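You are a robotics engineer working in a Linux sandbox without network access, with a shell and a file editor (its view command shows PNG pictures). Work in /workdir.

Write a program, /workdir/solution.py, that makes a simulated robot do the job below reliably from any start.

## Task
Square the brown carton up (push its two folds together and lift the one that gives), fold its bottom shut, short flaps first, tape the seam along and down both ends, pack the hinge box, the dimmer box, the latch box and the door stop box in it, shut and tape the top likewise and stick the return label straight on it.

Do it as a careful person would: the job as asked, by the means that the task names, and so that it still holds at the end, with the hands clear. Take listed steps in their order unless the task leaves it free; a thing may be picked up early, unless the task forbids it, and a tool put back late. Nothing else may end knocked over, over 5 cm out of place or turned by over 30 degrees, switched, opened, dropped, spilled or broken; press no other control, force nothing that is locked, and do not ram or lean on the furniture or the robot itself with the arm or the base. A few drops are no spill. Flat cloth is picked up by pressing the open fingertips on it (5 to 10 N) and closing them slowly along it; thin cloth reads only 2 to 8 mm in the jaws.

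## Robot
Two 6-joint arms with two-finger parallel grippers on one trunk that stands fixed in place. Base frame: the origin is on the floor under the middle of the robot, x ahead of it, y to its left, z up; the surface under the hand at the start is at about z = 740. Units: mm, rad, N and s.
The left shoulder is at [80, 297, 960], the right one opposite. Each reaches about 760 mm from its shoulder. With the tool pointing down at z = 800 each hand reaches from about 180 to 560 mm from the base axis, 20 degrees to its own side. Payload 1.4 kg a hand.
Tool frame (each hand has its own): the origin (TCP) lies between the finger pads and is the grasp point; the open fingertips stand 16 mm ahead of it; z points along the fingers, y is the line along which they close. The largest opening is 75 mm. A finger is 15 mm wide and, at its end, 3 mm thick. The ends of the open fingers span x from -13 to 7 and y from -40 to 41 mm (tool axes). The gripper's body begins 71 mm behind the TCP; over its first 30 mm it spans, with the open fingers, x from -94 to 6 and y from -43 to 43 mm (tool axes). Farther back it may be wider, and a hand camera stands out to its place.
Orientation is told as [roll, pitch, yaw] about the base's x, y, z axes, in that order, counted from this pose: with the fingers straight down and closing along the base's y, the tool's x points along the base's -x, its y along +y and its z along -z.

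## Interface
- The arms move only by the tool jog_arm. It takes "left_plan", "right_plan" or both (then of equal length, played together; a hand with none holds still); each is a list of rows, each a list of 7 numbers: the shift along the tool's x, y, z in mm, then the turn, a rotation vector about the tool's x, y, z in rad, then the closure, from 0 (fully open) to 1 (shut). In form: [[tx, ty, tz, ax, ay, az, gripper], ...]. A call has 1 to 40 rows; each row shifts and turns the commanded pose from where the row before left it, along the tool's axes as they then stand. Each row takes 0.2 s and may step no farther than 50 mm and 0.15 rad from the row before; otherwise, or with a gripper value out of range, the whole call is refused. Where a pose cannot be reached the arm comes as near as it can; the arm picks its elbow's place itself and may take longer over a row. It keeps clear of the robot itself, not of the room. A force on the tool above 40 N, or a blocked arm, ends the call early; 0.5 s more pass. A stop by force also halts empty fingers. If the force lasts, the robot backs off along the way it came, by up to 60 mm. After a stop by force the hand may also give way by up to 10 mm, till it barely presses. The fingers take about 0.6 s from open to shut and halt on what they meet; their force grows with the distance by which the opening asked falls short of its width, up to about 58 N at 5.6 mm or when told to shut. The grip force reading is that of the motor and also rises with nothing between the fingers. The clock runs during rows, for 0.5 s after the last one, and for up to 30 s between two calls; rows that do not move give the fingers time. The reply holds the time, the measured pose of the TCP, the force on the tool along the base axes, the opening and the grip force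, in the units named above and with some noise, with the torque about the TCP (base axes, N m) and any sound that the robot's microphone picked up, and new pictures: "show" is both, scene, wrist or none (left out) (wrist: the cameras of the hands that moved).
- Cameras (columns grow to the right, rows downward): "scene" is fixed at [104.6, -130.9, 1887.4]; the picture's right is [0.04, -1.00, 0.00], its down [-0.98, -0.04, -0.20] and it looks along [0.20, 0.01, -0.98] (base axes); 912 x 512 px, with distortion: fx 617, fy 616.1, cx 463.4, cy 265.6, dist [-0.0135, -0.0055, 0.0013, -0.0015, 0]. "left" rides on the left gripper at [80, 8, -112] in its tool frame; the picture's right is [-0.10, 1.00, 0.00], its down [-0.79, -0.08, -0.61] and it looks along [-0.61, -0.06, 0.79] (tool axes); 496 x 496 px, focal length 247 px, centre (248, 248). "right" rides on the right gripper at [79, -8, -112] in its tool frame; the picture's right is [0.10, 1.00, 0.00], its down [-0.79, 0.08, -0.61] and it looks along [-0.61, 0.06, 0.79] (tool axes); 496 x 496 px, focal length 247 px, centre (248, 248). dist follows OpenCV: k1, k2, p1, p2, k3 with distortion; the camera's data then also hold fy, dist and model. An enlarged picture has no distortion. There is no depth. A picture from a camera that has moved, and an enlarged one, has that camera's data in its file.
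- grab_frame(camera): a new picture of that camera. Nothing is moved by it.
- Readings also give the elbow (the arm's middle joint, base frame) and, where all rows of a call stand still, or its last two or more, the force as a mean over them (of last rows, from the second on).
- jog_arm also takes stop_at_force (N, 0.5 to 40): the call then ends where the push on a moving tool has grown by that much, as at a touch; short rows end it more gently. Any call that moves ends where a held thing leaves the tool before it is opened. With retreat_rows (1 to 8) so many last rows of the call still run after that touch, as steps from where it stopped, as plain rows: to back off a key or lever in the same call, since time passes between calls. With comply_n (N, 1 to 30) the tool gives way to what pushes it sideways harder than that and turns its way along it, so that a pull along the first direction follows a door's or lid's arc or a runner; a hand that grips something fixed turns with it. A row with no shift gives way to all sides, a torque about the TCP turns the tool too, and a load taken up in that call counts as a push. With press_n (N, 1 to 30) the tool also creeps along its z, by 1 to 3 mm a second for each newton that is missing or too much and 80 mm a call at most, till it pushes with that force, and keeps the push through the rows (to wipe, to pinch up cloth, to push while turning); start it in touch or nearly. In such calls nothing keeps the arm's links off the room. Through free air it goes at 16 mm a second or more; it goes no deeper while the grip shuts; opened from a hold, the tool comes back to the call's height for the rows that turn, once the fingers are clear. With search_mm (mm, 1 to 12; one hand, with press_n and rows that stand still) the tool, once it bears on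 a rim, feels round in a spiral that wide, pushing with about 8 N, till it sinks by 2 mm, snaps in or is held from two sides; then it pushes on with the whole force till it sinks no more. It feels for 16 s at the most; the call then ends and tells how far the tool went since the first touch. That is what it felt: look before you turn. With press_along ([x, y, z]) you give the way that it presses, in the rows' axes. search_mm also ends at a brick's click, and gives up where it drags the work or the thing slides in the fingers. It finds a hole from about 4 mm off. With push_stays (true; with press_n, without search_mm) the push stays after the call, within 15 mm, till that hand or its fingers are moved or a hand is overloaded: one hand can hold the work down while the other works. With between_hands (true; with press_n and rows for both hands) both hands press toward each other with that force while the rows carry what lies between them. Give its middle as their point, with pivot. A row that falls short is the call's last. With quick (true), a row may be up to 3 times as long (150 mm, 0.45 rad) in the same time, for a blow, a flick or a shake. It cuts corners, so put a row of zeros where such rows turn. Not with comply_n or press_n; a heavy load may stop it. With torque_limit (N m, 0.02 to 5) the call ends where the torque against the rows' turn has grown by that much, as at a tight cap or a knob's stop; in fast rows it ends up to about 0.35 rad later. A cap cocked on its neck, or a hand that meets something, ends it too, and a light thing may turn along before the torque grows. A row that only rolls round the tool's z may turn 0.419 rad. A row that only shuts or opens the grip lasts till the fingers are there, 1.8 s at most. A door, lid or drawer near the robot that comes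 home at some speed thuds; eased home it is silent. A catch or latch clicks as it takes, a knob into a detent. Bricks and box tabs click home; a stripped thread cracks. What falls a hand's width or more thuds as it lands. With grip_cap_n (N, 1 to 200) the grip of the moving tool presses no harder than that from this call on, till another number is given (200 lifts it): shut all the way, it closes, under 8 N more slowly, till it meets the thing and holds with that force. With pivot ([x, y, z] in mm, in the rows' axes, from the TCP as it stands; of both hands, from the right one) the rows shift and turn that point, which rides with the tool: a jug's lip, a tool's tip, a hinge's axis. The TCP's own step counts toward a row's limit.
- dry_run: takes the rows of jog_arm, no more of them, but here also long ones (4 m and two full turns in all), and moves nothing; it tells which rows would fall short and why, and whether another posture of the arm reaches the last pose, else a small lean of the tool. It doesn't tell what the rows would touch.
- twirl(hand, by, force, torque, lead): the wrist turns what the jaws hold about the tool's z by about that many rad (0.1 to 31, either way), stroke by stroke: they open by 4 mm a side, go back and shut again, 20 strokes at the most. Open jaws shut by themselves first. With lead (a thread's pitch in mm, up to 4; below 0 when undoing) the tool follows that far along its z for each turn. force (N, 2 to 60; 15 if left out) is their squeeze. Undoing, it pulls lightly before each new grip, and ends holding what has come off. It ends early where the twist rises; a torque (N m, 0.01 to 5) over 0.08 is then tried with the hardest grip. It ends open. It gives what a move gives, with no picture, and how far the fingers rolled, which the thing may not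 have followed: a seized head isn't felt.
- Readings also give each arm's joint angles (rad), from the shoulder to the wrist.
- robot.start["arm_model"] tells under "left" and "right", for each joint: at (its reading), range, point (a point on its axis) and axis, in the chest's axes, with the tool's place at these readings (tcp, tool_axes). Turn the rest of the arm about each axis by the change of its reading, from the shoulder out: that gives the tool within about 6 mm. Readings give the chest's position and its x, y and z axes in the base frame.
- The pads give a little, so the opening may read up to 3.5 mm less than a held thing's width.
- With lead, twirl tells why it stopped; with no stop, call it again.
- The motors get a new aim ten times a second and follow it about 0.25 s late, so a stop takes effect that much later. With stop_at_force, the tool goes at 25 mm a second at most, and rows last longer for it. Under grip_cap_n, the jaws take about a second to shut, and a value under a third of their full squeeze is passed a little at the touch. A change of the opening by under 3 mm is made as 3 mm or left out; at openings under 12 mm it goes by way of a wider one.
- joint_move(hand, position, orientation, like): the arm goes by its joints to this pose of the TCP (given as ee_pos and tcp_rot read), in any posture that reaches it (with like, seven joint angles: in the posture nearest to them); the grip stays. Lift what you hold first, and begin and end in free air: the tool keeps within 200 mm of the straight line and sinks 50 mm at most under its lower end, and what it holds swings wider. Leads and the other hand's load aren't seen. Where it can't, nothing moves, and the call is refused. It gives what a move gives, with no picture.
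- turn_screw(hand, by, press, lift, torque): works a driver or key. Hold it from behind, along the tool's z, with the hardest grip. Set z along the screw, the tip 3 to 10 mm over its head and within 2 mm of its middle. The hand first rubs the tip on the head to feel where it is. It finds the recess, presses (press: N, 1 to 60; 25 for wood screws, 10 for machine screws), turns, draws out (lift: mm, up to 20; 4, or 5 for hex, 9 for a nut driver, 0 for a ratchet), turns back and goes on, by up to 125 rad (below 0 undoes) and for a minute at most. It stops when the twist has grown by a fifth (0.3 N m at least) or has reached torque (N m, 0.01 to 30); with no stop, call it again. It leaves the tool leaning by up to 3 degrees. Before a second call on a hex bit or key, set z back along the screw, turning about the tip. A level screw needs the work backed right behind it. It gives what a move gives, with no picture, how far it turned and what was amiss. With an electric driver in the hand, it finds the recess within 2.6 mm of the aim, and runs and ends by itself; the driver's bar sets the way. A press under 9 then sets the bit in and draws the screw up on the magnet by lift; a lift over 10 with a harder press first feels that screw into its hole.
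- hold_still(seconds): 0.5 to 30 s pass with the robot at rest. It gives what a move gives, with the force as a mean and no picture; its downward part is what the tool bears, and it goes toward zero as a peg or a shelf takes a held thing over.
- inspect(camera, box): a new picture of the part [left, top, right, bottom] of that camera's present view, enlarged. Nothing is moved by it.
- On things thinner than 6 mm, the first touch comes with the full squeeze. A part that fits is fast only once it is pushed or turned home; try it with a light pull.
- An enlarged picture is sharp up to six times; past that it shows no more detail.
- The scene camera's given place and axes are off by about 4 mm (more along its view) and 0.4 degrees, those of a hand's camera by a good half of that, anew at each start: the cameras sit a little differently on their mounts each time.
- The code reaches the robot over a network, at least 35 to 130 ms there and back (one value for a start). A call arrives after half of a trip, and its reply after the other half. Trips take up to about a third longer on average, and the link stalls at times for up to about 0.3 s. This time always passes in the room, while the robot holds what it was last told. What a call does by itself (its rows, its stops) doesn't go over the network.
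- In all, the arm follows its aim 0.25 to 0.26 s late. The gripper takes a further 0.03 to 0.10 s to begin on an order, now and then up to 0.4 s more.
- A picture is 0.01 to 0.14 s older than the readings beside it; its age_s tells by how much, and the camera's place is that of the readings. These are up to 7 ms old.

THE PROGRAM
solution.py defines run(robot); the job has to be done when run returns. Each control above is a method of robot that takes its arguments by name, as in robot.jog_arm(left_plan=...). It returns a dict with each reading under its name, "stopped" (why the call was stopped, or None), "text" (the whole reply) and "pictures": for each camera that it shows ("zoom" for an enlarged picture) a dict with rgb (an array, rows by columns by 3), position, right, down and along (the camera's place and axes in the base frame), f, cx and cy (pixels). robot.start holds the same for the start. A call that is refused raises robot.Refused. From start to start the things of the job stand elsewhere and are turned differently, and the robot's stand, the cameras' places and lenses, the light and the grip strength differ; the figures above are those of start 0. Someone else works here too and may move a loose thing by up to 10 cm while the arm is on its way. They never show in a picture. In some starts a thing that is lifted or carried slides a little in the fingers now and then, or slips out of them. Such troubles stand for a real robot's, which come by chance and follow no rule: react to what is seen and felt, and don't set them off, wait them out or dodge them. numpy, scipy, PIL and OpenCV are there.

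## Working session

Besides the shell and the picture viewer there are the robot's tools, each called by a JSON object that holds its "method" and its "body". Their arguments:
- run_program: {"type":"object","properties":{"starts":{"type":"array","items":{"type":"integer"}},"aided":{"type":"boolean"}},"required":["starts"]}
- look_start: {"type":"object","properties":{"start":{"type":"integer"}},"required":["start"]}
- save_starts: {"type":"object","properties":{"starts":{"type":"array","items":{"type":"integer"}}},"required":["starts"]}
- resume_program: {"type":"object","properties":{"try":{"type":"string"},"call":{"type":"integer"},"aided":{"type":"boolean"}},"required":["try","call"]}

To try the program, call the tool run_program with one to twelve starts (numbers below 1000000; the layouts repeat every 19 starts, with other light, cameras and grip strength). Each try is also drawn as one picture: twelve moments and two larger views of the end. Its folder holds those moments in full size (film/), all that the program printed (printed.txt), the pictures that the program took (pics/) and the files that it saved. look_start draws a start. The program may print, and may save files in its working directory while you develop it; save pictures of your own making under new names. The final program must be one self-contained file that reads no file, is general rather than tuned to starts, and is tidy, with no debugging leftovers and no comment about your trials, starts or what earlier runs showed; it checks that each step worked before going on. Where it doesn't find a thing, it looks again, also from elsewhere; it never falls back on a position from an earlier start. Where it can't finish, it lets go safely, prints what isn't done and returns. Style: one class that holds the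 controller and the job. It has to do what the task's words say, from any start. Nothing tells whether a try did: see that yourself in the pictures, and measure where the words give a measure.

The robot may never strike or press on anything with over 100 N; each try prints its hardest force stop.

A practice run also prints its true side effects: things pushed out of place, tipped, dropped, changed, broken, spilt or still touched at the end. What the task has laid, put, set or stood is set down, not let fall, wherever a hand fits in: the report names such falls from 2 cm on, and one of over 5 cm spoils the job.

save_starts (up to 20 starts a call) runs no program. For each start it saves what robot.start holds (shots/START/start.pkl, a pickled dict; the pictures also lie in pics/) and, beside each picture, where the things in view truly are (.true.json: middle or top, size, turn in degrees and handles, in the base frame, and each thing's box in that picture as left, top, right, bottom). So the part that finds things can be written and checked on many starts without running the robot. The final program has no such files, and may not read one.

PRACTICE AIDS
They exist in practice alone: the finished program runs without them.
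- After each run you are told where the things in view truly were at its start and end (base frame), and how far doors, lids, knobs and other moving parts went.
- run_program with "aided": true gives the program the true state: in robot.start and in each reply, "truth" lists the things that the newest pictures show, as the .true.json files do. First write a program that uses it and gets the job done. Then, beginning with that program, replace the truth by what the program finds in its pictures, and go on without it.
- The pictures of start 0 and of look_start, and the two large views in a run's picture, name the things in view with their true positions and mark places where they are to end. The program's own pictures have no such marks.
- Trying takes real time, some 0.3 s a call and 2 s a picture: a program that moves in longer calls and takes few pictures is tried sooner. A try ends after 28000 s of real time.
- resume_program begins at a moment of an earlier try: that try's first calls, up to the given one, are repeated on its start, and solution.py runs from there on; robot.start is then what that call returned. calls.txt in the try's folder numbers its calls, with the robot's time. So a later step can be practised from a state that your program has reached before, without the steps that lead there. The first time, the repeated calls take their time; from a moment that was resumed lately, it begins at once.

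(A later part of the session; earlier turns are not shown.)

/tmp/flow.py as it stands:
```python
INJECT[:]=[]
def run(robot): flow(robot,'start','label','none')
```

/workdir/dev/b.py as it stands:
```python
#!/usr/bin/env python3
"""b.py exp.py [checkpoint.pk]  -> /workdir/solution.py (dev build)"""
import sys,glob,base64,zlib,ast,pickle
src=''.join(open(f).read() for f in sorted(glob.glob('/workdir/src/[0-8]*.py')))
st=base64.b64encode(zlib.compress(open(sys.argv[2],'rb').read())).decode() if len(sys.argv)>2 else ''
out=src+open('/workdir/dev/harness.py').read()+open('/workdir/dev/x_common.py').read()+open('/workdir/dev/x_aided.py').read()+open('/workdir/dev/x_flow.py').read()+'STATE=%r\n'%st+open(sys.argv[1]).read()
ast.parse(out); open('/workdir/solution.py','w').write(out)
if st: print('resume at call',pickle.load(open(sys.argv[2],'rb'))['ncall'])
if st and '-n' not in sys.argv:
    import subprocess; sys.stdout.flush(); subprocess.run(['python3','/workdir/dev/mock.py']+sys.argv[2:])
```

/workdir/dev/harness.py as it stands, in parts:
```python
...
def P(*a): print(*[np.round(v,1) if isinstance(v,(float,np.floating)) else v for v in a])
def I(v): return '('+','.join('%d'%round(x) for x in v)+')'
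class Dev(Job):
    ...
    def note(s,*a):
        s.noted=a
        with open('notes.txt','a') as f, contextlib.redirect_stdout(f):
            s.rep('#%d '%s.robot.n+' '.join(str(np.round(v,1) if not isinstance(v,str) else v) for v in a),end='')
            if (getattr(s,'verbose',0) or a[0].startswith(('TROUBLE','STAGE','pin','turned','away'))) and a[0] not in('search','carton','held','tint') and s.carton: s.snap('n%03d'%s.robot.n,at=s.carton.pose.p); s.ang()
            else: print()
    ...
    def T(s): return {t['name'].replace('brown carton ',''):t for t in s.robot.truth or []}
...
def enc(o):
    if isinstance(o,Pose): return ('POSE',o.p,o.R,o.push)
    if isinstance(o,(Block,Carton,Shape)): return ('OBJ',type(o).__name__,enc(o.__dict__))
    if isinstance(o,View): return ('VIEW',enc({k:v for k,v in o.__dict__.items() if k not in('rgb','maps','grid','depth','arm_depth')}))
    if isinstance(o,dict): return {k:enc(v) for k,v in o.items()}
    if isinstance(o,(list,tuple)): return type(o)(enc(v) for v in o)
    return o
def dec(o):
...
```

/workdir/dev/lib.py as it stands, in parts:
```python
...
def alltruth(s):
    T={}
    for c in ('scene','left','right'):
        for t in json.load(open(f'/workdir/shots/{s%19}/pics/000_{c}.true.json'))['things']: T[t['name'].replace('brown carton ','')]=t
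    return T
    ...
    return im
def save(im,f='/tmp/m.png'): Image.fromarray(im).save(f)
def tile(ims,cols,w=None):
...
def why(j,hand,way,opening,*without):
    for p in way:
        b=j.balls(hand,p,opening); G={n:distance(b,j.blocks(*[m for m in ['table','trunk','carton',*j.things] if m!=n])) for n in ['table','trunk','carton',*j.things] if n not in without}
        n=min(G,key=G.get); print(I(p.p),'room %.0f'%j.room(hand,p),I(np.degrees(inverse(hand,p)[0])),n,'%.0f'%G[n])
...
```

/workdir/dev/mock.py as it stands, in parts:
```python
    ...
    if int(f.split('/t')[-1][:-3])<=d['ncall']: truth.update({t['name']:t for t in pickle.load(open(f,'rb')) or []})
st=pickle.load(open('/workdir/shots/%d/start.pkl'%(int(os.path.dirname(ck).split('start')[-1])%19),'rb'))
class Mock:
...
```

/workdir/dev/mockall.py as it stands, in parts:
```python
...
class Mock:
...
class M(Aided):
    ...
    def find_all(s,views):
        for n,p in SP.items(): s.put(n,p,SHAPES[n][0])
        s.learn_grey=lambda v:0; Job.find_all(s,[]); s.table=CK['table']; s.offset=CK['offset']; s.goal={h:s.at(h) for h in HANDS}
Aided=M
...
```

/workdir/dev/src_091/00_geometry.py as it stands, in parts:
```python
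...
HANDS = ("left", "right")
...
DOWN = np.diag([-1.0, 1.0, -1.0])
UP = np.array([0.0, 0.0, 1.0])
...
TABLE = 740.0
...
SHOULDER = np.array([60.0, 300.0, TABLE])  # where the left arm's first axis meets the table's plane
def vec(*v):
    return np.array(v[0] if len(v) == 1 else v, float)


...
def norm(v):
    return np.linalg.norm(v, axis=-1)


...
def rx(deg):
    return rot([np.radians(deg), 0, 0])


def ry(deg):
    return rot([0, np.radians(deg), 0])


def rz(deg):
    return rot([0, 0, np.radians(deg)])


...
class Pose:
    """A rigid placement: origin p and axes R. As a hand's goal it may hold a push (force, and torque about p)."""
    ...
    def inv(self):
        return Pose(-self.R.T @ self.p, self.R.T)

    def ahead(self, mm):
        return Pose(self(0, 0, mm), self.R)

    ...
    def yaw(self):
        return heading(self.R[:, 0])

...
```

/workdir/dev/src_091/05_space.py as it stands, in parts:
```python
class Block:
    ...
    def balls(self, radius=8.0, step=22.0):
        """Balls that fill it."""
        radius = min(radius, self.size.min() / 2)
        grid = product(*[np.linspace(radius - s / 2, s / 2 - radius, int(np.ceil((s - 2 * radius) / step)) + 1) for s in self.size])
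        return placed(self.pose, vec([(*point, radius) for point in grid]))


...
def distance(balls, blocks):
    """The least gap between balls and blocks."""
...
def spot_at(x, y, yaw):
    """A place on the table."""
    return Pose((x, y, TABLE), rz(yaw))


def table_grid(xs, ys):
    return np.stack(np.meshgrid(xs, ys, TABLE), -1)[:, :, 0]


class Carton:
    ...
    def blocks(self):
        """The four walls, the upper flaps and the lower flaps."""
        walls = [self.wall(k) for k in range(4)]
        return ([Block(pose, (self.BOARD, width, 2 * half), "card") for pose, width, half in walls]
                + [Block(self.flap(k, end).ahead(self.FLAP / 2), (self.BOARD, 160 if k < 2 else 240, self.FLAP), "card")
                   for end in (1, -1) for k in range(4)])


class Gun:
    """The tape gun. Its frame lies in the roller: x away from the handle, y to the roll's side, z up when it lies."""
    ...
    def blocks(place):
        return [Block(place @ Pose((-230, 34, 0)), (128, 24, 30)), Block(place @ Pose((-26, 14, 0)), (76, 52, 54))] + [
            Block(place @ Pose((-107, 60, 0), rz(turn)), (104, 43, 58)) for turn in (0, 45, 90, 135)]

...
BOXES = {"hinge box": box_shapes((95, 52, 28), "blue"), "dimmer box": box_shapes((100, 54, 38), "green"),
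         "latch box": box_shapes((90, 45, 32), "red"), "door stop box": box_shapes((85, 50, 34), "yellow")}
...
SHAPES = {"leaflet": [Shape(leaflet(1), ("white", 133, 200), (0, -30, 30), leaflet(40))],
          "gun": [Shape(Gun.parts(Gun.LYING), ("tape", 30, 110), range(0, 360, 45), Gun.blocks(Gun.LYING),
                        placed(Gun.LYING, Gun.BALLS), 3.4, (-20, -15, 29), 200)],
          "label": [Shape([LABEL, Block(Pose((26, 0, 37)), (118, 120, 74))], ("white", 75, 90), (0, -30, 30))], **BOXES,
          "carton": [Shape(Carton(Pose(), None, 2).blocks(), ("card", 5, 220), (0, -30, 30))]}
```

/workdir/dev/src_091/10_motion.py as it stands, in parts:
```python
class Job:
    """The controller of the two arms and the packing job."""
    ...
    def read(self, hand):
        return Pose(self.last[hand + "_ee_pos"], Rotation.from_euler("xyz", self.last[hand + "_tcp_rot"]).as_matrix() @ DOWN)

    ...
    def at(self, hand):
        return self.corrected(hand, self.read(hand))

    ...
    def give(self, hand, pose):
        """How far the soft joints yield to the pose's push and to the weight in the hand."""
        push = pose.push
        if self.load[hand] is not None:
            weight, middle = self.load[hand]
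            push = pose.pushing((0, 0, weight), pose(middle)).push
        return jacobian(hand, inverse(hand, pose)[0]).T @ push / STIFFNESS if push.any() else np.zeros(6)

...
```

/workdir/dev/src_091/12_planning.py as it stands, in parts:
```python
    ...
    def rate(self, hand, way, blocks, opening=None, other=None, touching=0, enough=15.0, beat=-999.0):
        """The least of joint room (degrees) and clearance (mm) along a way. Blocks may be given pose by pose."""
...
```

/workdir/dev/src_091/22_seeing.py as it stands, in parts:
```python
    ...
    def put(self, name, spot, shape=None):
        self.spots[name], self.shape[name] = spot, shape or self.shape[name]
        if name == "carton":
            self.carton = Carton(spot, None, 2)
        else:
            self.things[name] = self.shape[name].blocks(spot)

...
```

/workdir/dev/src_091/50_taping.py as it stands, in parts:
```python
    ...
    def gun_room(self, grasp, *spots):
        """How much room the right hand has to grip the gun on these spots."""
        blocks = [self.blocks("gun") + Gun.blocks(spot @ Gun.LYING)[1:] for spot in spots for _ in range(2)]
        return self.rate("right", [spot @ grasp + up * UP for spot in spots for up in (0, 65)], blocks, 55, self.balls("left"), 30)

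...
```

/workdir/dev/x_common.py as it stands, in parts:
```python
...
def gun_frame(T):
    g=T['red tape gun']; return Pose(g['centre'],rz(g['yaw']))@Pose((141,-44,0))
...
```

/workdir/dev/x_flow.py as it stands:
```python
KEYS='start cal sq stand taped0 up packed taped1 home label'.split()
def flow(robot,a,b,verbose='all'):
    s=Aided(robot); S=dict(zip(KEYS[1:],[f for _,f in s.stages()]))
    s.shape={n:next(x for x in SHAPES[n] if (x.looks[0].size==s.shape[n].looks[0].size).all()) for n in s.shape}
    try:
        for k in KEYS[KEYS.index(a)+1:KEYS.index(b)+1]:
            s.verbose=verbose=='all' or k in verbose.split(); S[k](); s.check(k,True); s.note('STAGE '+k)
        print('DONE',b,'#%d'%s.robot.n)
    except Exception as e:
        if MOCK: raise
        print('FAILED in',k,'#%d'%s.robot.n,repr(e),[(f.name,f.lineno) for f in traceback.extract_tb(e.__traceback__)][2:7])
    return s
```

```bash
cd /workdir && cat > dev/synth.py <<'E'
def synth(seed):
    """a made-up layout: spots, true table polygon, offsets. seeds >= 5000: robot turned"""
    g=np.random.default_rng(seed); U=g.uniform
    while True:
        F=spot_at(U(665,860),U(-40,195),np.clip(g.normal(0,5),-12,12))
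        if seed>=5000: F=Pose(R=rz(-U(15,47) if seed<6000 else U(15,45)))@spot_at(U(665,780),U(-40,120),0)
        k=0 if U()<.3 else 1; T=lambda a,b: k*(U(a,b) if U()<.6 else g.triangular(a,0,b))
        loc=lambda x,y,a: F@Pose((x,y,0),rz(a))
        S={'leaflet':F,'gun':loc(-274+T(-40,90),-295+T(-95,95),1+T(-19,19)),'label':loc(-230+T(-190,70),-438+T(-135,50),T(-33,33))}
        cart=loc(-329+T(-125,115),85+T(-80,80),T(-11,11))
        B=lambda n,s: SHAPES[n][0].blocks(s)
        def gap(n,s,others): return distance(np.vstack([b.balls(4,14) for b in B(n,s)]),[b for m,t in others.items() if m!=n for b in B(m,t)])
        A={**S,'carton':cart}
        if min(gap(n,A[n],A) for n in ('gun','label'))<8: continue
        rs=vec(60,-300,TABLE)
        if not(225<norm(cart.p[:2])<600 and cart.p[0]>220 and cart.p[1]<280 and norm(S['gun'].p-rs)<560 and norm(S['label'].p-rs)<600): continue
        for n in BOXES:
            for _ in range(300):
                s=loc(U(-525,-5),U(30,490) if U()<.35 else U(220,450),U(-90,90))
                if min(norm(s.p-SHOULDER),norm(s.p-rs))<715 and (s.p[0]>185 or seed>=5000) and gap(n,s,A)>14: A[n]=s; break
        if len(A)==8: break
    A={n:A[n] for n in SHAPES}
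    C=F.inv()(np.vstack([b.corners() for n in A for b in B(n,A[n])]))
    x0,y0,y1=C[:,0].min()-U(8,50),C[:,1].min()-U(10,200),C[:,1].max()+U(15,200)
    table=F(vec([(x0,y0,0),(x0,y1,0),(C[:,0].max()+U(0,60),y1,0),(C[:,0].max()+30,y0,0)]))[:,:2]
    return A,np.float32(table),{h:g.normal(0,1,6)*np.radians([1,.5,.5,1.8,1.8,2]) for h in HANDS}
def sketch(j,table=None,zone=True,extra=()):
    im=np.full((560,800,3),255,np.uint8); P=lambda p: np.int32(np.c_[400-p[:,1]*.5,490-p[:,0]*.5])
    if table is not None: cv2.fillPoly(im,[P(table)],(225,225,225))
    if hasattr(j,'table'): cv2.polylines(im,[P(j.table.reshape(-1,2))],True,(120,120,120))
    def D(bs,col,t=1):
        for b in bs: cv2.polylines(im,[cv2.convexHull(P(b.corners()))],True,col,t,cv2.LINE_AA)
    if zone and hasattr(j,'zone'): D(j.zone,(255,190,190))
    D(j.blocks(*[n for n in ['table','carton',*j.things]]),(0,0,0))
    for n,bs in j.things.items(): D(bs,{'hin':(0,0,255),'dim':(0,160,0),'lat':(255,0,0),'doo':(200,170,0)}.get(n[:3],(90,0,120)),2)
    if j.carton: D(j.carton.blocks(),(140,80,20),2)
    D(extra,(0,200,200))
    for s in (1,-1): cv2.circle(im,tuple(P(vec([(60,300*s)]))[0].tolist()),5,(0,0,0),-1)
    return im
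E
cat > dev/mc.py <<'E'
"""kinematic dry run on made-up layouts: mc.py seeds..."""
import sys; ARGS=sys.argv[1:]; sys.argv[1:]=[]
exec(open('/workdir/dev/mockall.py').read()); exec(open('/workdir/dev/synth.py').read())
class M2(M):
    def find_all(s,views):
        global JOB; JOB=s
        for n,p in SP.items(): s.put(n,p,SHAPES[n][0])
        s.learn_grey=lambda v:0; Job.find_all(s,[]); s.offset=OFF; s.goal={h:s.at(h) for h in HANDS}
    def bare(s,views,grid):
        return np.float64([[cv2.pointPolygonTest(TRUE,(float(p[0]),float(p[1])),False) for p in row] for row in grid])
    def find_table(s,views):
        if hasattr(Job,'bare'): return Job.find_table(s,views)
        corners = np.vstack([b.corners() for b in s.blocks("table", "trunk")])
        grid = table_grid(np.arange(corners[:, 0].min() + 40, 660, 10), np.arange(300, max(310,corners[:, 1].max() + 110), 10))
        s.table = cv2.convexHull(np.float32(np.vstack([corners, grid[cv2.erode(s.bare(0,grid), np.ones((5, 5))) > 0]])[:, :2]))
    def plan_spots(s):
        try: M.plan_spots(s)
        finally: save(sketch(s,TRUE),'first.png')
    def rake(s,*a): print('!! rake',*a); Job.rake(s,*a)
Aided=M2
for L in ARGS:
    SP,TRUE,OFF=synth(int(L)); d='/tmp/mc/%s'%L; os.makedirs(d,exist_ok=True); os.chdir(d); open('notes.txt','w')
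    m=Mock(pickle.load(open('/workdir/shots/%d/start.pkl'%(int(L)%18),'rb'))); o=io.StringIO(); t=time.time(); ok='ok'
    try:
        with contextlib.redirect_stdout(o): flow(m,'start',os.environ.get('UPTO','label'),'')
    except Failed as e: ok='FAIL '+str(e)
    except Exception: ok='FAIL '+''.join(traceback.format_exc().splitlines(True)[-5:]).replace('\n',' |')
    open('out.txt','w').write(o.getvalue()); save(sketch(JOB,TRUE),'last.png'); pickle.dump(enc({k:v for k,v in JOB.__dict__.items() if k not in('robot','learn_grey')}),open('last.pk','wb'))
    print('==',L,ok,'%.0fs cpu%.0f'%(m.state['time'],time.time()-t),' | '.join(dict.fromkeys(l for l in o.getvalue().splitlines() if '!!' in l or 'While' in l)),flush=True)
E
cat > dev/mc.sh <<'E'
#!/bin/bash
cd /workdir; mkdir -p /tmp/mc
printf '%s\n' $@ | OMP_NUM_THREADS=1 OPENBLAS_NUM_THREADS=1 xargs -P2 -I{} sh -c 'timeout 400 python3 dev/mc.py {} > /tmp/mc/{}.txt 2>&1 || echo "== {} FAIL timeout" >> /tmp/mc/{}.txt'
for l in $@; do cat /tmp/mc/$l.txt; done > /tmp/mc/all.txt
grep -vE '^== [0-9]+ ok [0-9]+s cpu[0-9]+ $' /tmp/mc/all.txt | sed 's/ box//g; s/While //g; s/ the / /g; s/ did not succeed//g' | cut -c1-${W:-230}; echo "ok: $(grep -c '^== [0-9]* ok' /tmp/mc/all.txt) of $#"
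E
chmod +x dev/mc.sh; grep -n "def enc\|def check" -A6 dev/harness.py | head -30; time dev/mc.sh $(seq 0 11)
```

```text
31:    def check(s,name,quiet=False):
32-        s.ncall=s.robot.n; d={k:v for k,v in s.__dict__.items() if k not in('robot','seen')}
33-        d['last']={k:v for k,v in s.last.items() if k not in('pictures','truth')}
34-        pickle.dump(enc(d),open('ck_%s.pk'%name,'wb'))
35-        if not quiet: print('CK',name,'call',s.robot.n,'t=%.0f'%s.last['time'])
36-    def look(s,camera,box=None):
37-        v=Job.look(s,camera,box); v.call=s.robot.n; v.arms={h:(s.at(h),s.width(h)) for h in HANDS}
--
78:def enc(o):
79-    if isinstance(o,Pose): return ('POSE',o.p,o.R,o.push)
80-    if isinstance(o,(Block,Carton,Shape)): return ('OBJ',type(o).__name__,enc(o.__dict__))
81-    if isinstance(o,View): return ('VIEW',enc({k:v for k,v in o.__dict__.items() if k not in('rgb','maps','grid','depth','arm_depth')}))
82-    if isinstance(o,dict): return {k:enc(v) for k,v in o.items()}
83-    if isinstance(o,(list,tuple)): return type(o)(enc(v) for v in o)
84-    return o
== 1 ok 877s cpu12 !! rake latch
== 9 ok 871s cpu20   !! room right -2.7 call 133 |   !! room right -4.4 call 134 |   !! room right -4.5 call 135 |   !! room right -0.6 call 136 |   !! room right -1.4 call 137 |   !! room right -1.4 call 139 |   !! room right -3.
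== 10 ok 889s cpu12 !! rake latch
ok: 12 of 12
real	1m25.835s
user	2m40.088s
sys	0m1.064s
```

```bash
cd /workdir && sed -n 1,77p dev/harness.py | grep -n "room\|!!" ; python3 - <<'E'
import re
s=open('/workdir/dev/mc.py').read()
s=s.replace("' | '.join(dict.fromkeys(l for l in o.getvalue().splitlines() if '!!' in l or 'While' in l))","' | '.join(brief(o.getvalue()))")
s=s.replace("Aided=M2\n","""Aided=M2
def brief(t):
    L=[l.strip() for l in t.splitlines() if '!!' in l or 'While' in l]; R=[l for l in L if l.startswith('!! room')]
    return list(dict.fromkeys(l for l in L if l not in R))+sorted(R,key=lambda l:float(l.split()[3]))[:1]
""")
open('/workdir/dev/mc.py','w').write(s)
E
time dev/mc.sh $(seq 12 75)
```

```text
55:        if r<k.get('enough',15)-3 or MOCK: print('#' if r>=least else '!!',hand,k.get('what'),[round(float(v)) if np.isscalar(v) and not isinstance(v,str) else '.' for v in o],'%.0f (%.1fs)'%(r,time.time()-t))
56:        if r<least and not MOCK: raise Failed('no room for %s'%k.get('what'))
59:        if not a[0]: s.note('TROUBLE '+a[1]); print('  [%d] %s'%(s.robot.n,a[1]) if not MOCK else '!! '+a[1] if 'room' in a[1] or 'free' in a[1] else '#')
72:            m=min(s.room(h,p) for p,g in pl)
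73:            if m<0: print('  !! room',h,round(m,1),'call',s.robot.n+1)
== 15 ok 906s cpu16 !! there is no room to turn tape gun | !! rake door stop | !! room right -3.3 call 167
== 17 ok 886s cpu21 !! grasp 2 -13 | !! room right -4.5 call 516
== 18 ok 860s cpu10 !! rake hinge
== 21 ok 931s cpu16 !! rake dimmer | !! rake hinge
== 22 ok 913s cpu14 !! rake door stop
== 28 ok 897s cpu18 !! room right -2.0 call 102
== 29 ok 860s cpu23 !! grasp 2 -13 | !! room right -2.0 call 500
== 35 ok 858s cpu12 !! rake latch
== 36 ok 871s cpu19 !! grasp 0 -19
== 44 ok 858s cpu11 !! rake latch
== 45 ok 865s cpu16 !! grasp 2 -13
== 46 ok 901s cpu14 !! rake dimmer
== 47 ok 898s cpu16 !! there is no room to turn tape gun
== 49 ok 913s cpu12 !! grasp 0 -8
== 51 ok 879s cpu11 !! room right -2.0 call 102
== 54 ok 895s cpu10 !! rake dimmer
== 55 ok 863s cpu18 !! rake latch | !! room right -2.6 call 251
== 58 ok 884s cpu14 !! grasp 0 -11
== 59 ok 887s cpu17 !! rake latch | !! room right -4.7 call 142
== 64 ok 939s cpu12 !! rake door stop
== 68 ok 897s cpu16 !! rake door stop
== 69 ok 866s cpu17 !! rake dimmer | !! room right -2.6 call 252
== 70 ok 899s cpu12 !! rake door stop
== 72 ok 913s cpu11 !! rake door stop
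== 74 ok 887s cpu12 !! rake latch | !! rake hinge
ok: 64 of 64
real	7m34.634s
user	14m36.542s
sys	0m5.278s
```

```bash
cd /workdir && cat > dev/mv.py <<'E'
import sys,cv2,numpy as np
# mv.py first|last cols seeds...
ims=[]
for s in sys.argv[3:]:
    im=cv2.imread('/tmp/mc/%s/%s.png'%(s,sys.argv[1]))[30:,20:]; cv2.putText(im,s,(5,25),0,.9,(0,0,0),2); ims.append(im)
c=int(sys.argv[2]); ims+=[ims[0]*0]*(-len(ims)%c)
im=np.vstack([np.hstack(ims[i:i+c]) for i in range(0,len(ims),c)]); k=min(1,1400/im.shape[1])
cv2.imwrite('/tmp/m.png',cv2.resize(im,None,fx=k,fy=k,interpolation=cv2.INTER_AREA))
E
python3 dev/mv.py first 3 15 47 17 29 36 45 49 58 59
```

```text
(no output)
```

View /tmp/m.png

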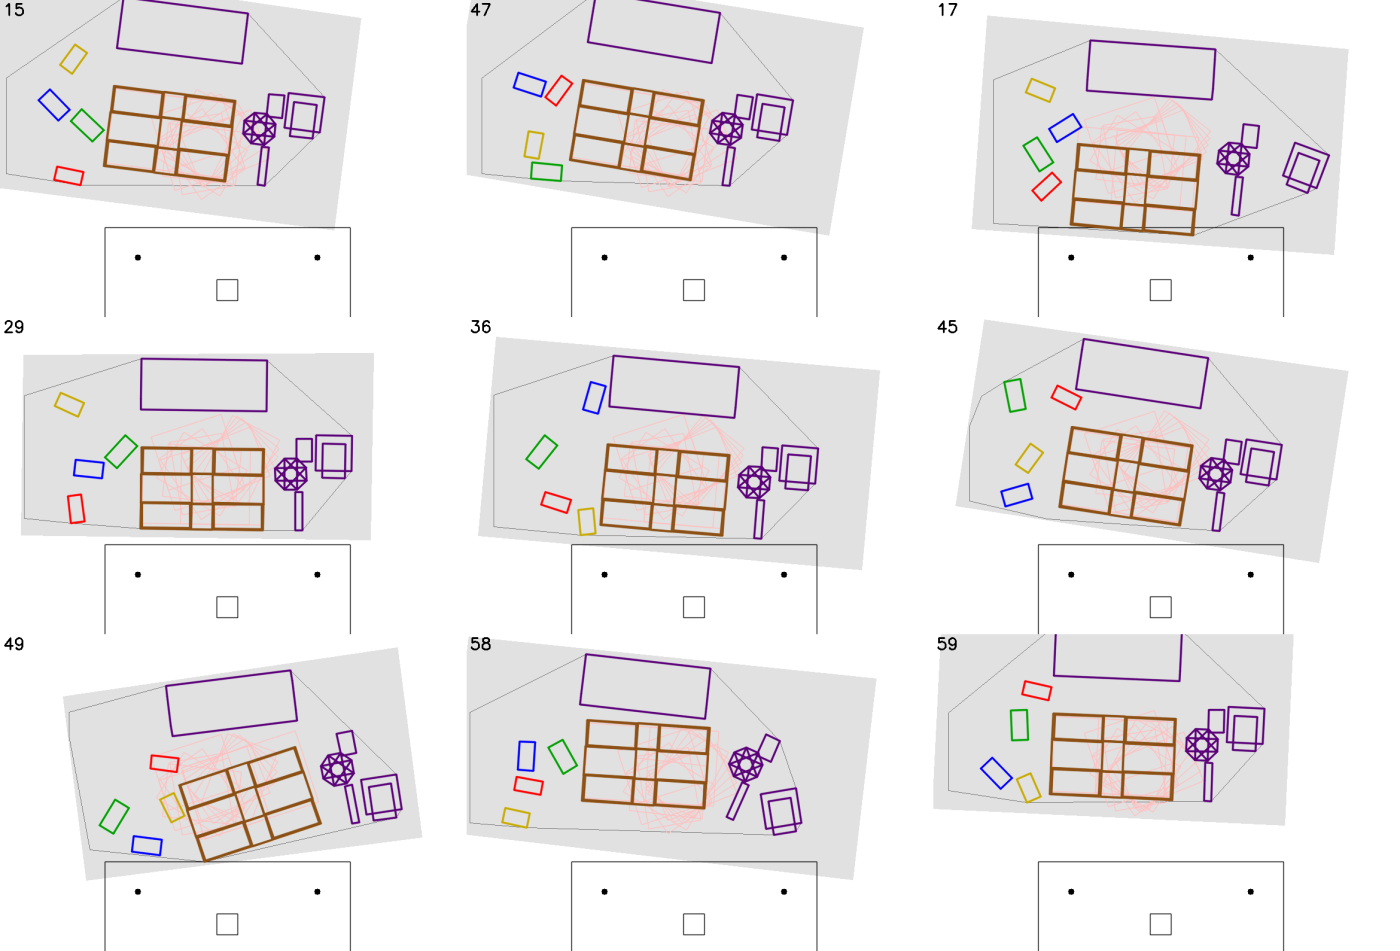

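```bash
cd /workdir && cat > /tmp/a.py <<'E'
exec(open('/workdir/dev/lib.py').read())
def mcjob(L,ck):
    j=Job.__new__(Job); j.__dict__.update(dec(pickle.load(open(f'/tmp/mc/{L}/ck_{ck}.pk','rb')))); j.note=lambda *a:0; return j
for L in (17,29,36,45,49,58):
    print('==',L,[l.split('|')[0].strip() for l in open(f'/tmp/mc/{L}/notes.txt') if l.split()[1] in('grasp','spots','rest')])
    j=mcjob(L,'taped1'); h=j.homes['gun']; print(I(h.p),round(h.yaw()))
    print(' home',[round(j.gun_room(g,h)) for g in Gun.GRASPS],' rest',[round(j.gun_room(g,j.rest)) for g in Gun.GRASPS])
    why(j,'right',[h@Gun.FOREHAND+u*UP for u in (0,65)],55,'gun','table')
E
python3 /tmp/a.py; grep -h "room right" /tmp/mc/9/out.txt | head -3; grep -E "^#(13[0-9]|12[5-9]) " /tmp/mc/9/notes.txt | cut -c1-100 | head
```

```text
== 17 ['#1 spots (425,5,22) (440,-20,51) (395,85,18)', '#65 rest [ 320. -260.  740.] 50.0 15.0', '#65 grasp 2 -12.5', '#504 grasp 2 -12.5']
  !! room right -2.7 call 133
  !! room right -4.4 call 134
  !! room right -4.5 call 135
#128 turned |l e(-15,0,-30) P(0,-1,-6) w3 |r e(0,0,0) P(0,0,0) w3     () None
#130 near 0 -28.1 7.3 |l e(-18,-16,-33) P(-1,-3,-6) w3 |r e(6,12,7) P(1,3,0) w60
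#131 near 11 -15.0 8.2 |l e(-6,-13,-15) P(0,-2,-3) w3 |r e(4,8,5) P(1,2,0) w57
#132 near 22 -8.8 4.1 |l e(-3,-11,-8) P(0,-1,-1) w3 |r e(3,6,1) P(1,1,-1) w55
#133 near 33 -8.0 -4.6 |l e(-2,-10,-6) P(0,-1,-1) w3 |r e(-1,2,-8) P(1,1,-2) w52
#134 near 44 -13.2 -11.6 |l e(-4,-10,-8) P(0,-1,-1) w3 |r e(-2,-1,-18) P(1,1,-4) w49
#135 near 55 -16.1 -21.3 |l e(-4,-5,-8) P(0,0,-1) w3 |r e(-4,-6,-25) P(1,1,-5) w46
#137 near 28 -40.7 27.0 |l e(-20,-28,-35) P(-2,-5,-6) w3 |r e(7,20,5) P(2,5,-1) w53
#139 near 28 -16.6 14.2 |l e(-20,-28,-35) P(-2,-5,-6) w3 |r e(7,20,5) P(2,5,-1) w53Traceback (most recent call last):
  File "/tmp/a.py", line 6, in <module>
    j=mcjob(L,'taped1'); h=j.homes['gun']; print(I(h.p),round(h.yaw()))
  File "/tmp/a.py", line 3, in mcjob
    j=Job.__new__(Job); j.__dict__.update(dec(pickle.load(open(f'/tmp/mc/{L}/ck_{ck}.pk','rb')))); j.note=lambda *a:0; return j
                                                          ~~~~^^^^^^^^^^^^^^^^^^^^^^^^^^^^^^^^
FileNotFoundError: [Errno 2] No such file or directory: '/tmp/mc/17/ck_taped1.pk'
```

```bash
cd /workdir && python3 - <<'E'
s=open('/workdir/dev/mc.py').read()
s=s.replace("    def rake(s,*a)","""    def give(s,*a): return np.zeros(6)
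    def check(s,name,*a): pickle.dump(enc({k:v for k,v in s.__dict__.items() if k not in('robot','learn_grey','last')}|{'last':{k:v for k,v in s.last.items() if k!='pictures'}}),open('ck_%s.pk'%name,'wb'))
    def rake(s,*a)""")
s=s.replace("pickle.dump(enc({k:v for k,v in JOB.__dict__.items() if k not in('robot','learn_grey')}),open('last.pk','wb'))","JOB.check('last')")
s=s.replace("finally: save(sketch(s,TRUE),'first.png')","finally: save(sketch(s,TRUE),'first.png'); s.check('first')")
open('/workdir/dev/mc.py','w').write(s)
open('/workdir/dev/lib.py','a').write('''def mcjob(L,ck):
    j=Job.__new__(Job); j.__dict__.update(dec(pickle.load(open(f'/tmp/mc/{L}/ck_{ck}.pk','rb')))); j.note=lambda *a:0; return j
''')
E
dev/mc.sh 9 17 29 36 45 49 58 59; python3 /tmp/a.py
```

```text
== 9 ok 842s cpu18 !! rake hinge | !! room right -4.5 call 133
== 17 ok 857s cpu21 !! grasp 2 -13
== 29 ok 836s cpu22 !! grasp 2 -13
== 36 ok 845s cpu17 !! grasp 0 -19
== 45 ok 838s cpu15 !! grasp 2 -13
== 49 ok 881s cpu12 !! grasp 0 -8
== 58 ok 855s cpu13 !! grasp 0 -11
== 59 ok 855s cpu18 !! rake latch | !! room right -4.5 call 134
ok: 8 of 8
== 17 ['#1 spots (425,5,22) (440,-20,51) (395,85,18)', '#64 rest [ 320. -260.  740.] 50.0 15.0', '#64 grasp 2 -12.5', '#488 grasp 2 -12.5']
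(391,-244,740) -6
 home [-19, -42, -13, -46, -50]  rest [13, 14, 15, 5, -7]
(289,-259,766) room 18 (13,6,158,-8,98,17) trunk 8
(289,-259,831) room 25 (13,-10,151,15,98,17) trunk -19
== 29 ['#1 spots (425,5,22) (440,-40,63) (395,85,18)', '#52 rest [ 320. -280.  740.] 60.0 15.0', '#52 grasp 2 -12.5', '#475 grasp 2 -12.5']
(397,-212,740) 0
 home [-17, -43, -13, -47, -50]  rest [13, 14, 15, 15, 2]
(297,-238,766) room 20 (17,8,155,-8,97,15) trunk 8
(297,-238,831) room 26 (17,-8,149,15,97,15) trunk -17
== 36 ['#1 spots (425,5,22) (440,-20,51) (395,100,18)', '#52 rest [ 280. -260.  740.] 70.0 15.0', '#52 grasp 0 -19.0', '#488 grasp 0 -19.0']
(370,-201,740) -4
 home [-19, -30, -20, -38, -43]  rest [13, 14, 3, 15, 2]
(268,-220,766) room 15 (25,5,159,-6,102,27) trunk 8
(268,-220,831) room 22 (25,-12,152,18,102,27) trunk -19
== 45 ['#1 spots (425,5,22) (455,-20,57) (405,85,18)', '#52 rest [ 300. -240.  740.] 60.0 11.3', '#52 grasp 2 -12.5', '#487 grasp 2 -12.5']
(397,-184,740) -8
 home [-18, -23, -13, -31, -37]  rest [13, 14, 15, 12, -1]
(294,-196,766) room 25 (28,11,151,-3,104,33) trunk 8
(294,-196,831) room 31 (28,-3,145,18,104,33) trunk -18
== 49 ['#1 spots (425,5,22) (440,-40,69) (385,85,18)', '#76 rest [ 340. -320.  740.] 40.0 15.0', '#76 grasp 0 -7.9', '#512 grasp 0 -7.9']
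(469,-368,740) 11
 home [-8, -26, -8, -31, -36]  rest [13, 14, 15, 5, -5]
(376,-413,766) room 43 (-22,24,132,3,77,-31) label -8
(376,-413,831) room 48 (-22,13,127,19,77,-31) label 11
== 58 ['#1 spots (425,5,22) (455,20,63) (405,85,18)', '#64 rest [ 480. -260.  740.] 70.0 15.0', '#64 grasp 0 -10.7', '#488 grasp 0 13.4']
(486,-174,740) -24
 home [13, -7, 15, -14, -21]  rest [13, 14, 15, 15, 2]
(384,-157,766) room 52 (28,28,123,13,109,49) label 17
(384,-157,831) room 57 (28,19,119,27,109,49) label 33
```

```bash
cd /workdir && cat dev/x_common.py; ls runs | grep -E "start(18|37)$"; ls runs/089_start18 | tr '\n' ' ' | cut -c1-600; python3 - <<'E'
exec(open('/workdir/dev/lib.py').read())
T=alltruth(3)
G=gun_frame(T)
for n,t in T.items():
    if 'tape' in n or 'gun' in n: print(n,{k:v for k,v in t.items() if k not in('name','box')}, I(G.inv()(t['centre'])) if 'centre' in t else '')
E
```

```text
def flat_frame(T):
    ins=T['inside']; C=rz(ins['yaw']+90); return Pose(vec(*ins['top'][:2],740)+C@vec(44.5,0,0),C)
def tip(P,R): return Pose(P,R).ahead(-16)
def front_frame(T):
    c=T['brown carton']; return Pose(vec(*c['centre'][:2],740),rz(c['yaw']+90))
def gun_frame(T):
    g=T['red tape gun']; return Pose(g['centre'],rz(g['yaw']))@Pose((141,-44,0))
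def lookat(s,h,cam,at,up=(0,0,1)):
    z=unit(vec(at)-vec(cam)); R=axes(z,y=-vec(up)); return Pose(cam,R)@s.mount[h].inv()
def gunR(psi,phi):
    d=vec(cos(psi),sin(psi),0); z=vec(0,0,1)
    u=-z*cos(phi)-d*sin(phi); v=-d*cos(phi)+z*sin(phi)
    return np.column_stack([u,v,np.cross(u,v)])
def clamp(h,K,pitch,gap=0,f=0,t=30):
    s=SIDE[h]; e=vec(cos(pitch),0,-sin(pitch)); n=vec(0,-s,0)
    R=axes(n*cos(t)+e*sin(t),x=n); c=-n*(123.4+gap)
    return (K@Pose(c-R@vec(7,0,16),R)).pushing(K.R@n*f,K(c))
def true_things(s):
    T=s.T()
    for n,t in T.items():
        if n.endswith('box') or n in('red tape gun',): s.things[n]=[Block(Pose(t['centre'],rz(t['yaw'])),t['size'])]
    if 'return label' in T:
        t=T['return label']; s.things['feeder']=[Block(Pose(t['centre'],rz(t['yaw']+90))@Pose((15,0,-37)),(145,120,76))]
    s.things['card']=[Block(Pose((675,42,873),ry(25)),(10,420,300))]
def true_carton(T):
    g=lambda n:vec(T[n]['centre'])
    return Carton(front_frame(T)@Pose((0,-87*cos(T['left wall']['now']),1.75+87*sin(T['left wall']['now'])),ry(-90)),T['left wall']['now'])
import itertools
def standing(s):
    T={}
    for cam in ('scene','left','right'):
        s.look(cam); T.update(s.T())
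        if all(k in T for k in ('left wall','right wall','brown carton','back wall')): break
    g=lambda n:vec(T[n]['centre'])
    if 'left wall' in T and 'right wall' in T: y=g('left wall')-g('right wall'); c=(g('left wall')+g('right wall'))/2; yaw=wrap(heading(y)-90,180)
    else: c=(g('brown carton')+g('back wall'))/2; yaw=wrap(T['brown carton']['yaw']+90,180)
    sq=T['left wall']['now'] if 'left wall' in T else 180-T['back wall']['now']
    s.carton.pose=Pose(c,rz(yaw)); s.carton.square=sq; return s.carton
def tool(h,yaw,pitch,lean,spin):
    k=SIDE[h]; return rz(-k*yaw)@ry(-pitch)@rx(-k*lean)@DOWN@rz(k*spin)
def true_gun(s):
    for cam in ('scene','right','left'):
        s.look(cam)
        if 'red tape gun' in s.T() and not MOCK: s.gun=gun_frame(s.T()); P('gun',s.gun.p,s.gun.yaw()); break
    s.things.pop('red tape gun',None); s.things['gun']=Gun.blocks(s.gun)
def watch(s,h,at,cams,avoid=None):
    def mk(c,a):
        z=unit(vec(at)-vec(c)); return [Pose(c,axes(z,x=(0,0,1))@rz(a))@s.mount[h].inv()]
    o=s.choose(h,mk,product(cams,range(0,360,20)),s.blocks(),75,avoid,enough=10,what='watch'); s.travel(h,mk(*o)[0],75)
006_start18
088_start37
089_start18
093_start18
pics 
red tape gun {'centre': [467.0, -297.0, 769.0], 'size': [307.0, 125.0, 58.0], 'yaw': 1.0, 'tilt': 0, 'foot_top_z': [740.0, 798.0], 'handles': [[374.0, -316.0, 769.0]]} (-141,44,0)
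```

```bash
cd /workdir && python3 - <<'E'
s=open('dev/synth.py').read()
s=s.replace("    while True:\n        F=","""    if 4000<=seed<5000:
        A=dict(zip(SHAPES,[(475,-476,-43),(59,-480,-41),(-12,-621,-43),(347,65,46),(461,-278,34),(417,6,79),(578,-145,43),(276,-171,-43)]))
        G=Pose((*g.normal(0,8,2),0),rz(g.normal(0,1))) if seed>4000 else Pose()
        A={n:G@spot_at(*p) for n,p in A.items()}
        return A,np.float32(A['leaflet'](vec([(-530,-680,0),(-530,570,0),(120,570,0),(120,-680,0)]))[:,:2]),{h:(seed>4000)*g.normal(0,1,6)*np.radians([1,.5,.5,1.8,1.8,2]) for h in HANDS}
    while True:
        F=""")
s+='''def made(seed):
    j=mcjob(9,'first'); A,T,j.offset=synth(seed)
    for n,p in A.items(): j.put(n,p,SHAPES[n][0])
    j.homes=dict(A); j.table=T; return j
'''
open('dev/synth.py','w').write(s)
E
cat > /tmp/a.py <<'E'
exec(open('/workdir/dev/lib.py').read()); exec(open('/workdir/dev/synth.py').read())
T=alltruth(18)
for n,t in T.items():
    if 'box' in n or 'lab' in n or 'leaf' in n: print(n,t['centre'],t['size'],t['yaw'])
j=made(4000); j.carton=None; h=j.homes['gun']
def G(x,tilt,flip,lean): return Gun.LYING@Pose((x,34,-3+abs(lean)/8),rx(lean)@ry(-tilt)@rz(flip)@DOWN)
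res=[]
bl=j.blocks('gun')+Gun.blocks(h@Gun.LYING)[1:]
for o in product((-184,-195,-205,-230),range(-60,61,10),(0,180),range(-60,61,10)):
    p=h@G(*o)
    res.append((round(j.rate('right',[p,p.ahead(-35)],bl,45,None,30)),o))
res.sort(reverse=True); print(res[:14])
for r,o in res[:2]+[x for x in res if x[1][3]==0][:2]:
    p=h@G(*o); print(o); why(j,'right',[p,p.ahead(-35),p+65*UP],45,'gun')
E
python3 /tmp/a.py
```

```text
hinge box [347.0, 65.0, 754.0] [95.0, 52.0, 28.0] -134.0
dimmer box [461.0, -278.0, 759.0] [100.0, 54.0, 38.0] -146.0
latch box [417.0, 6.0, 756.0] [90.0, 45.0, 32.0] -101.0
door stop box [578.0, -145.0, 757.0] [85.0, 50.0, 34.0] 43.0
return label [-12.0, -621.0, 815.0] [76.0, 114.0, 0.0] -133.0
leaflet [475.0, -476.0, 873.0] [420.0, 193.0, 265.0] -133.0
[(10, (-195, 30, 0, 50)), (9, (-184, 30, 0, 50)), (9, (-184, 0, 180, 50)), (9, (-205, 30, 0, 50)), (8, (-195, 0, 180, 50)), (6, (-184, 40, 0, 50)), (6, (-184, -10, 180, 40)), (6, (-184, -20, 180, 30)), (6, (-195, 30, 0, 40)), (5, (-184, 30, 0, 40)), (5, (-230, 0, 0, 50)), (4, (-184, 40, 0, 40)), (4, (-184, 20, 180, 60)), (4, (-184, -30, 180, 30))]
(-195, 30, 0, 50)
(-26,-441,772) room 14 (-134,47,114,70,63,-93) table 2
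(-54,-447,792) room 10 (-137,47,107,78,65,-95) trunk 16
(-26,-441,837) room 7 (-134,36,115,81,63,-93) trunk -30
(-184, 30, 0, 50)
(-18,-448,772) room 16 (-132,47,115,69,61,-91) table 2
(-46,-454,792) room 11 (-135,47,108,77,63,-93) trunk 16
(-18,-448,837) room 8 (-132,36,115,80,61,-91) trunk -30
(-195, -40, 180, 0)
(-26,-441,766) room -11 (-99,18,148,38,123,129) trunk -18
(-9,-455,793) room -17 (-94,14,142,50,121,135) trunk -11
(-26,-441,831) room -11 (-99,3,143,58,123,129) trunk -12
(-184, -40, 180, 0)
(-18,-448,766) room -14 (-97,19,146,41,122,132) trunk -10
(-1,-463,793) room -19 (-91,16,140,52,120,137) trunk -4
(-18,-448,831) room -14 (-97,5,141,59,122,132) trunk -10
```

```bash
cd /workdir && rm -rf dev/src_092 && cp -r src dev/src_092 && cat dev/ed.py && grep -n "SHOULDER\|60, 300\|self.zone\|pack_spots" src/* | cut -c1-170; cat dev/clean.py; cat dev/f.sh
```

```text
def edit(p,*pairs):
    import glob
    p=p if '/' in p else glob.glob('/workdir/src/%s*'%p)[0]
    s=open(p).read()
    for a,b in pairs:
        if isinstance(a,tuple):
            i=s.index(a[0]); j=s.index(a[1],i) if a[1] else len(s); s=s[:i]+b+s[j:]
        else:
            assert a in s,(p,a); s=s.replace(a,b)
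    open(p,'w').write(s)
src/00_geometry.py:22:SHOULDER = np.array([60.0, 300.0, TABLE])  # where the left arm's first axis meets the table's plane
src/00_geometry.py:147:    return Pose(vec(60, 300 * s, 960) + base @ vec(r, 0, z) + R @ vec(44, 0, 166.25), R)
src/00_geometry.py:153:    d = pose(-44, 0, -166.25) - vec(60, 300 * s, 960)
src/05_space.py:42:    shoulder = vec(60, 300 * SIDE[hand], 960) + 20 * out
src/12_planning.py:41:        across = unit(np.cross(pose.p - (60, 300 * SIDE[hand], 0), UP))
src/12_planning.py:135:            wrist = vec(60, 300 * side, height) + rz(side * (azimuth + turn)) @ vec(radius, 0, 0)
src/28_layout.py:52:        self.pack_spots = pack, pack @ Pose(R=rz(-98))
src/28_layout.py:54:        self.zone = [lying(pack), Block(begin @ Pose((0, -85, 20)), (250, 400, 40)), Block(end + 20 * UP, (250, 230, 40))] + [
src/28_layout.py:56:            for spot in (self.tape_spot.toward(self.fold_spot, t), pack.toward(self.pack_spots[1], t))]
src/30_squaring.py:48:            self.zone += [Block(pose @ Pose((-40, 0, -40)), (100, 80, 110)) for pose in way("left", *found["left"][0])]
src/45_folding.py:10:        along = wall.R[:, 1] * np.sign(wall.R[:, 1] @ (wall.p - vec(60, 300 * SIDE[hand], 0)))
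src/50_taping.py:24:        blocks = self.blocks("table", "gun") + self.zone[3:]
src/60_packing.py:18:        outward = unit((box.pose.p - SHOULDER) * (1, 1, 0))
src/60_packing.py:39:        balls, blocks, packing = self.shape[name].balls, self.blocks("table", name) + self.zone, self.grasps(name, shifts=(0,))
src/60_packing.py:49:        places = [Pose(SHOULDER + rz(azimuth) @ vec(radius, 0, 0), rz(azimuth - turn + skew)) for skew, radius, azimuth in
src/60_packing.py:64:        return -np.sign(self.carton.spot.inv()(SHOULDER)[1])
src/60_packing.py:89:        return sorted((name for name in BOXES if not self.in_carton(self.spots[name].p)), key=lambda name: norm(self.spots[name].p - SHOULDER))
src/60_packing.py:122:            return self.turn_carton(self.pack_spots[int(self.far_end() < 0)])
src/80_job.py:12:            return [name for name in self.loose() if distance(self.things[name][0].balls(), self.zone) < 12]
src/80_job.py:33:        spot = self.pack_spots[0]
src/80_job.py:39:        spot = self.pack_spots[0]
import glob,re,ast
src=''.join(open(f).read() for f in sorted(glob.glob('/workdir/src/*.py')))
src=re.sub(r'(?m)^ *self\.note\(.*\)\n','',src); src=re.sub(r'\n{4,}','\n\n\n',src); ast.parse(src); assert 'note(' not in src
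open('/workdir/solution.py','w').write(src); print(src.count('\n'),'lines')
#!/bin/bash
# f.sh run from to [verbose steps] [-n];  INJ="'near 56B','yawT'" injects faults
echo "INJECT[:]=[$INJ]
def run(robot): flow(robot,'$2','$3','${4:-all}')" > /tmp/flow.py
if [ $2 = start ]; then python3 /workdir/dev/b.py /tmp/flow.py; else
python3 /workdir/dev/b.py /tmp/flow.py /workdir/runs/$1*/ck_$2.pk $5 | grep -v '^# '; fi
```

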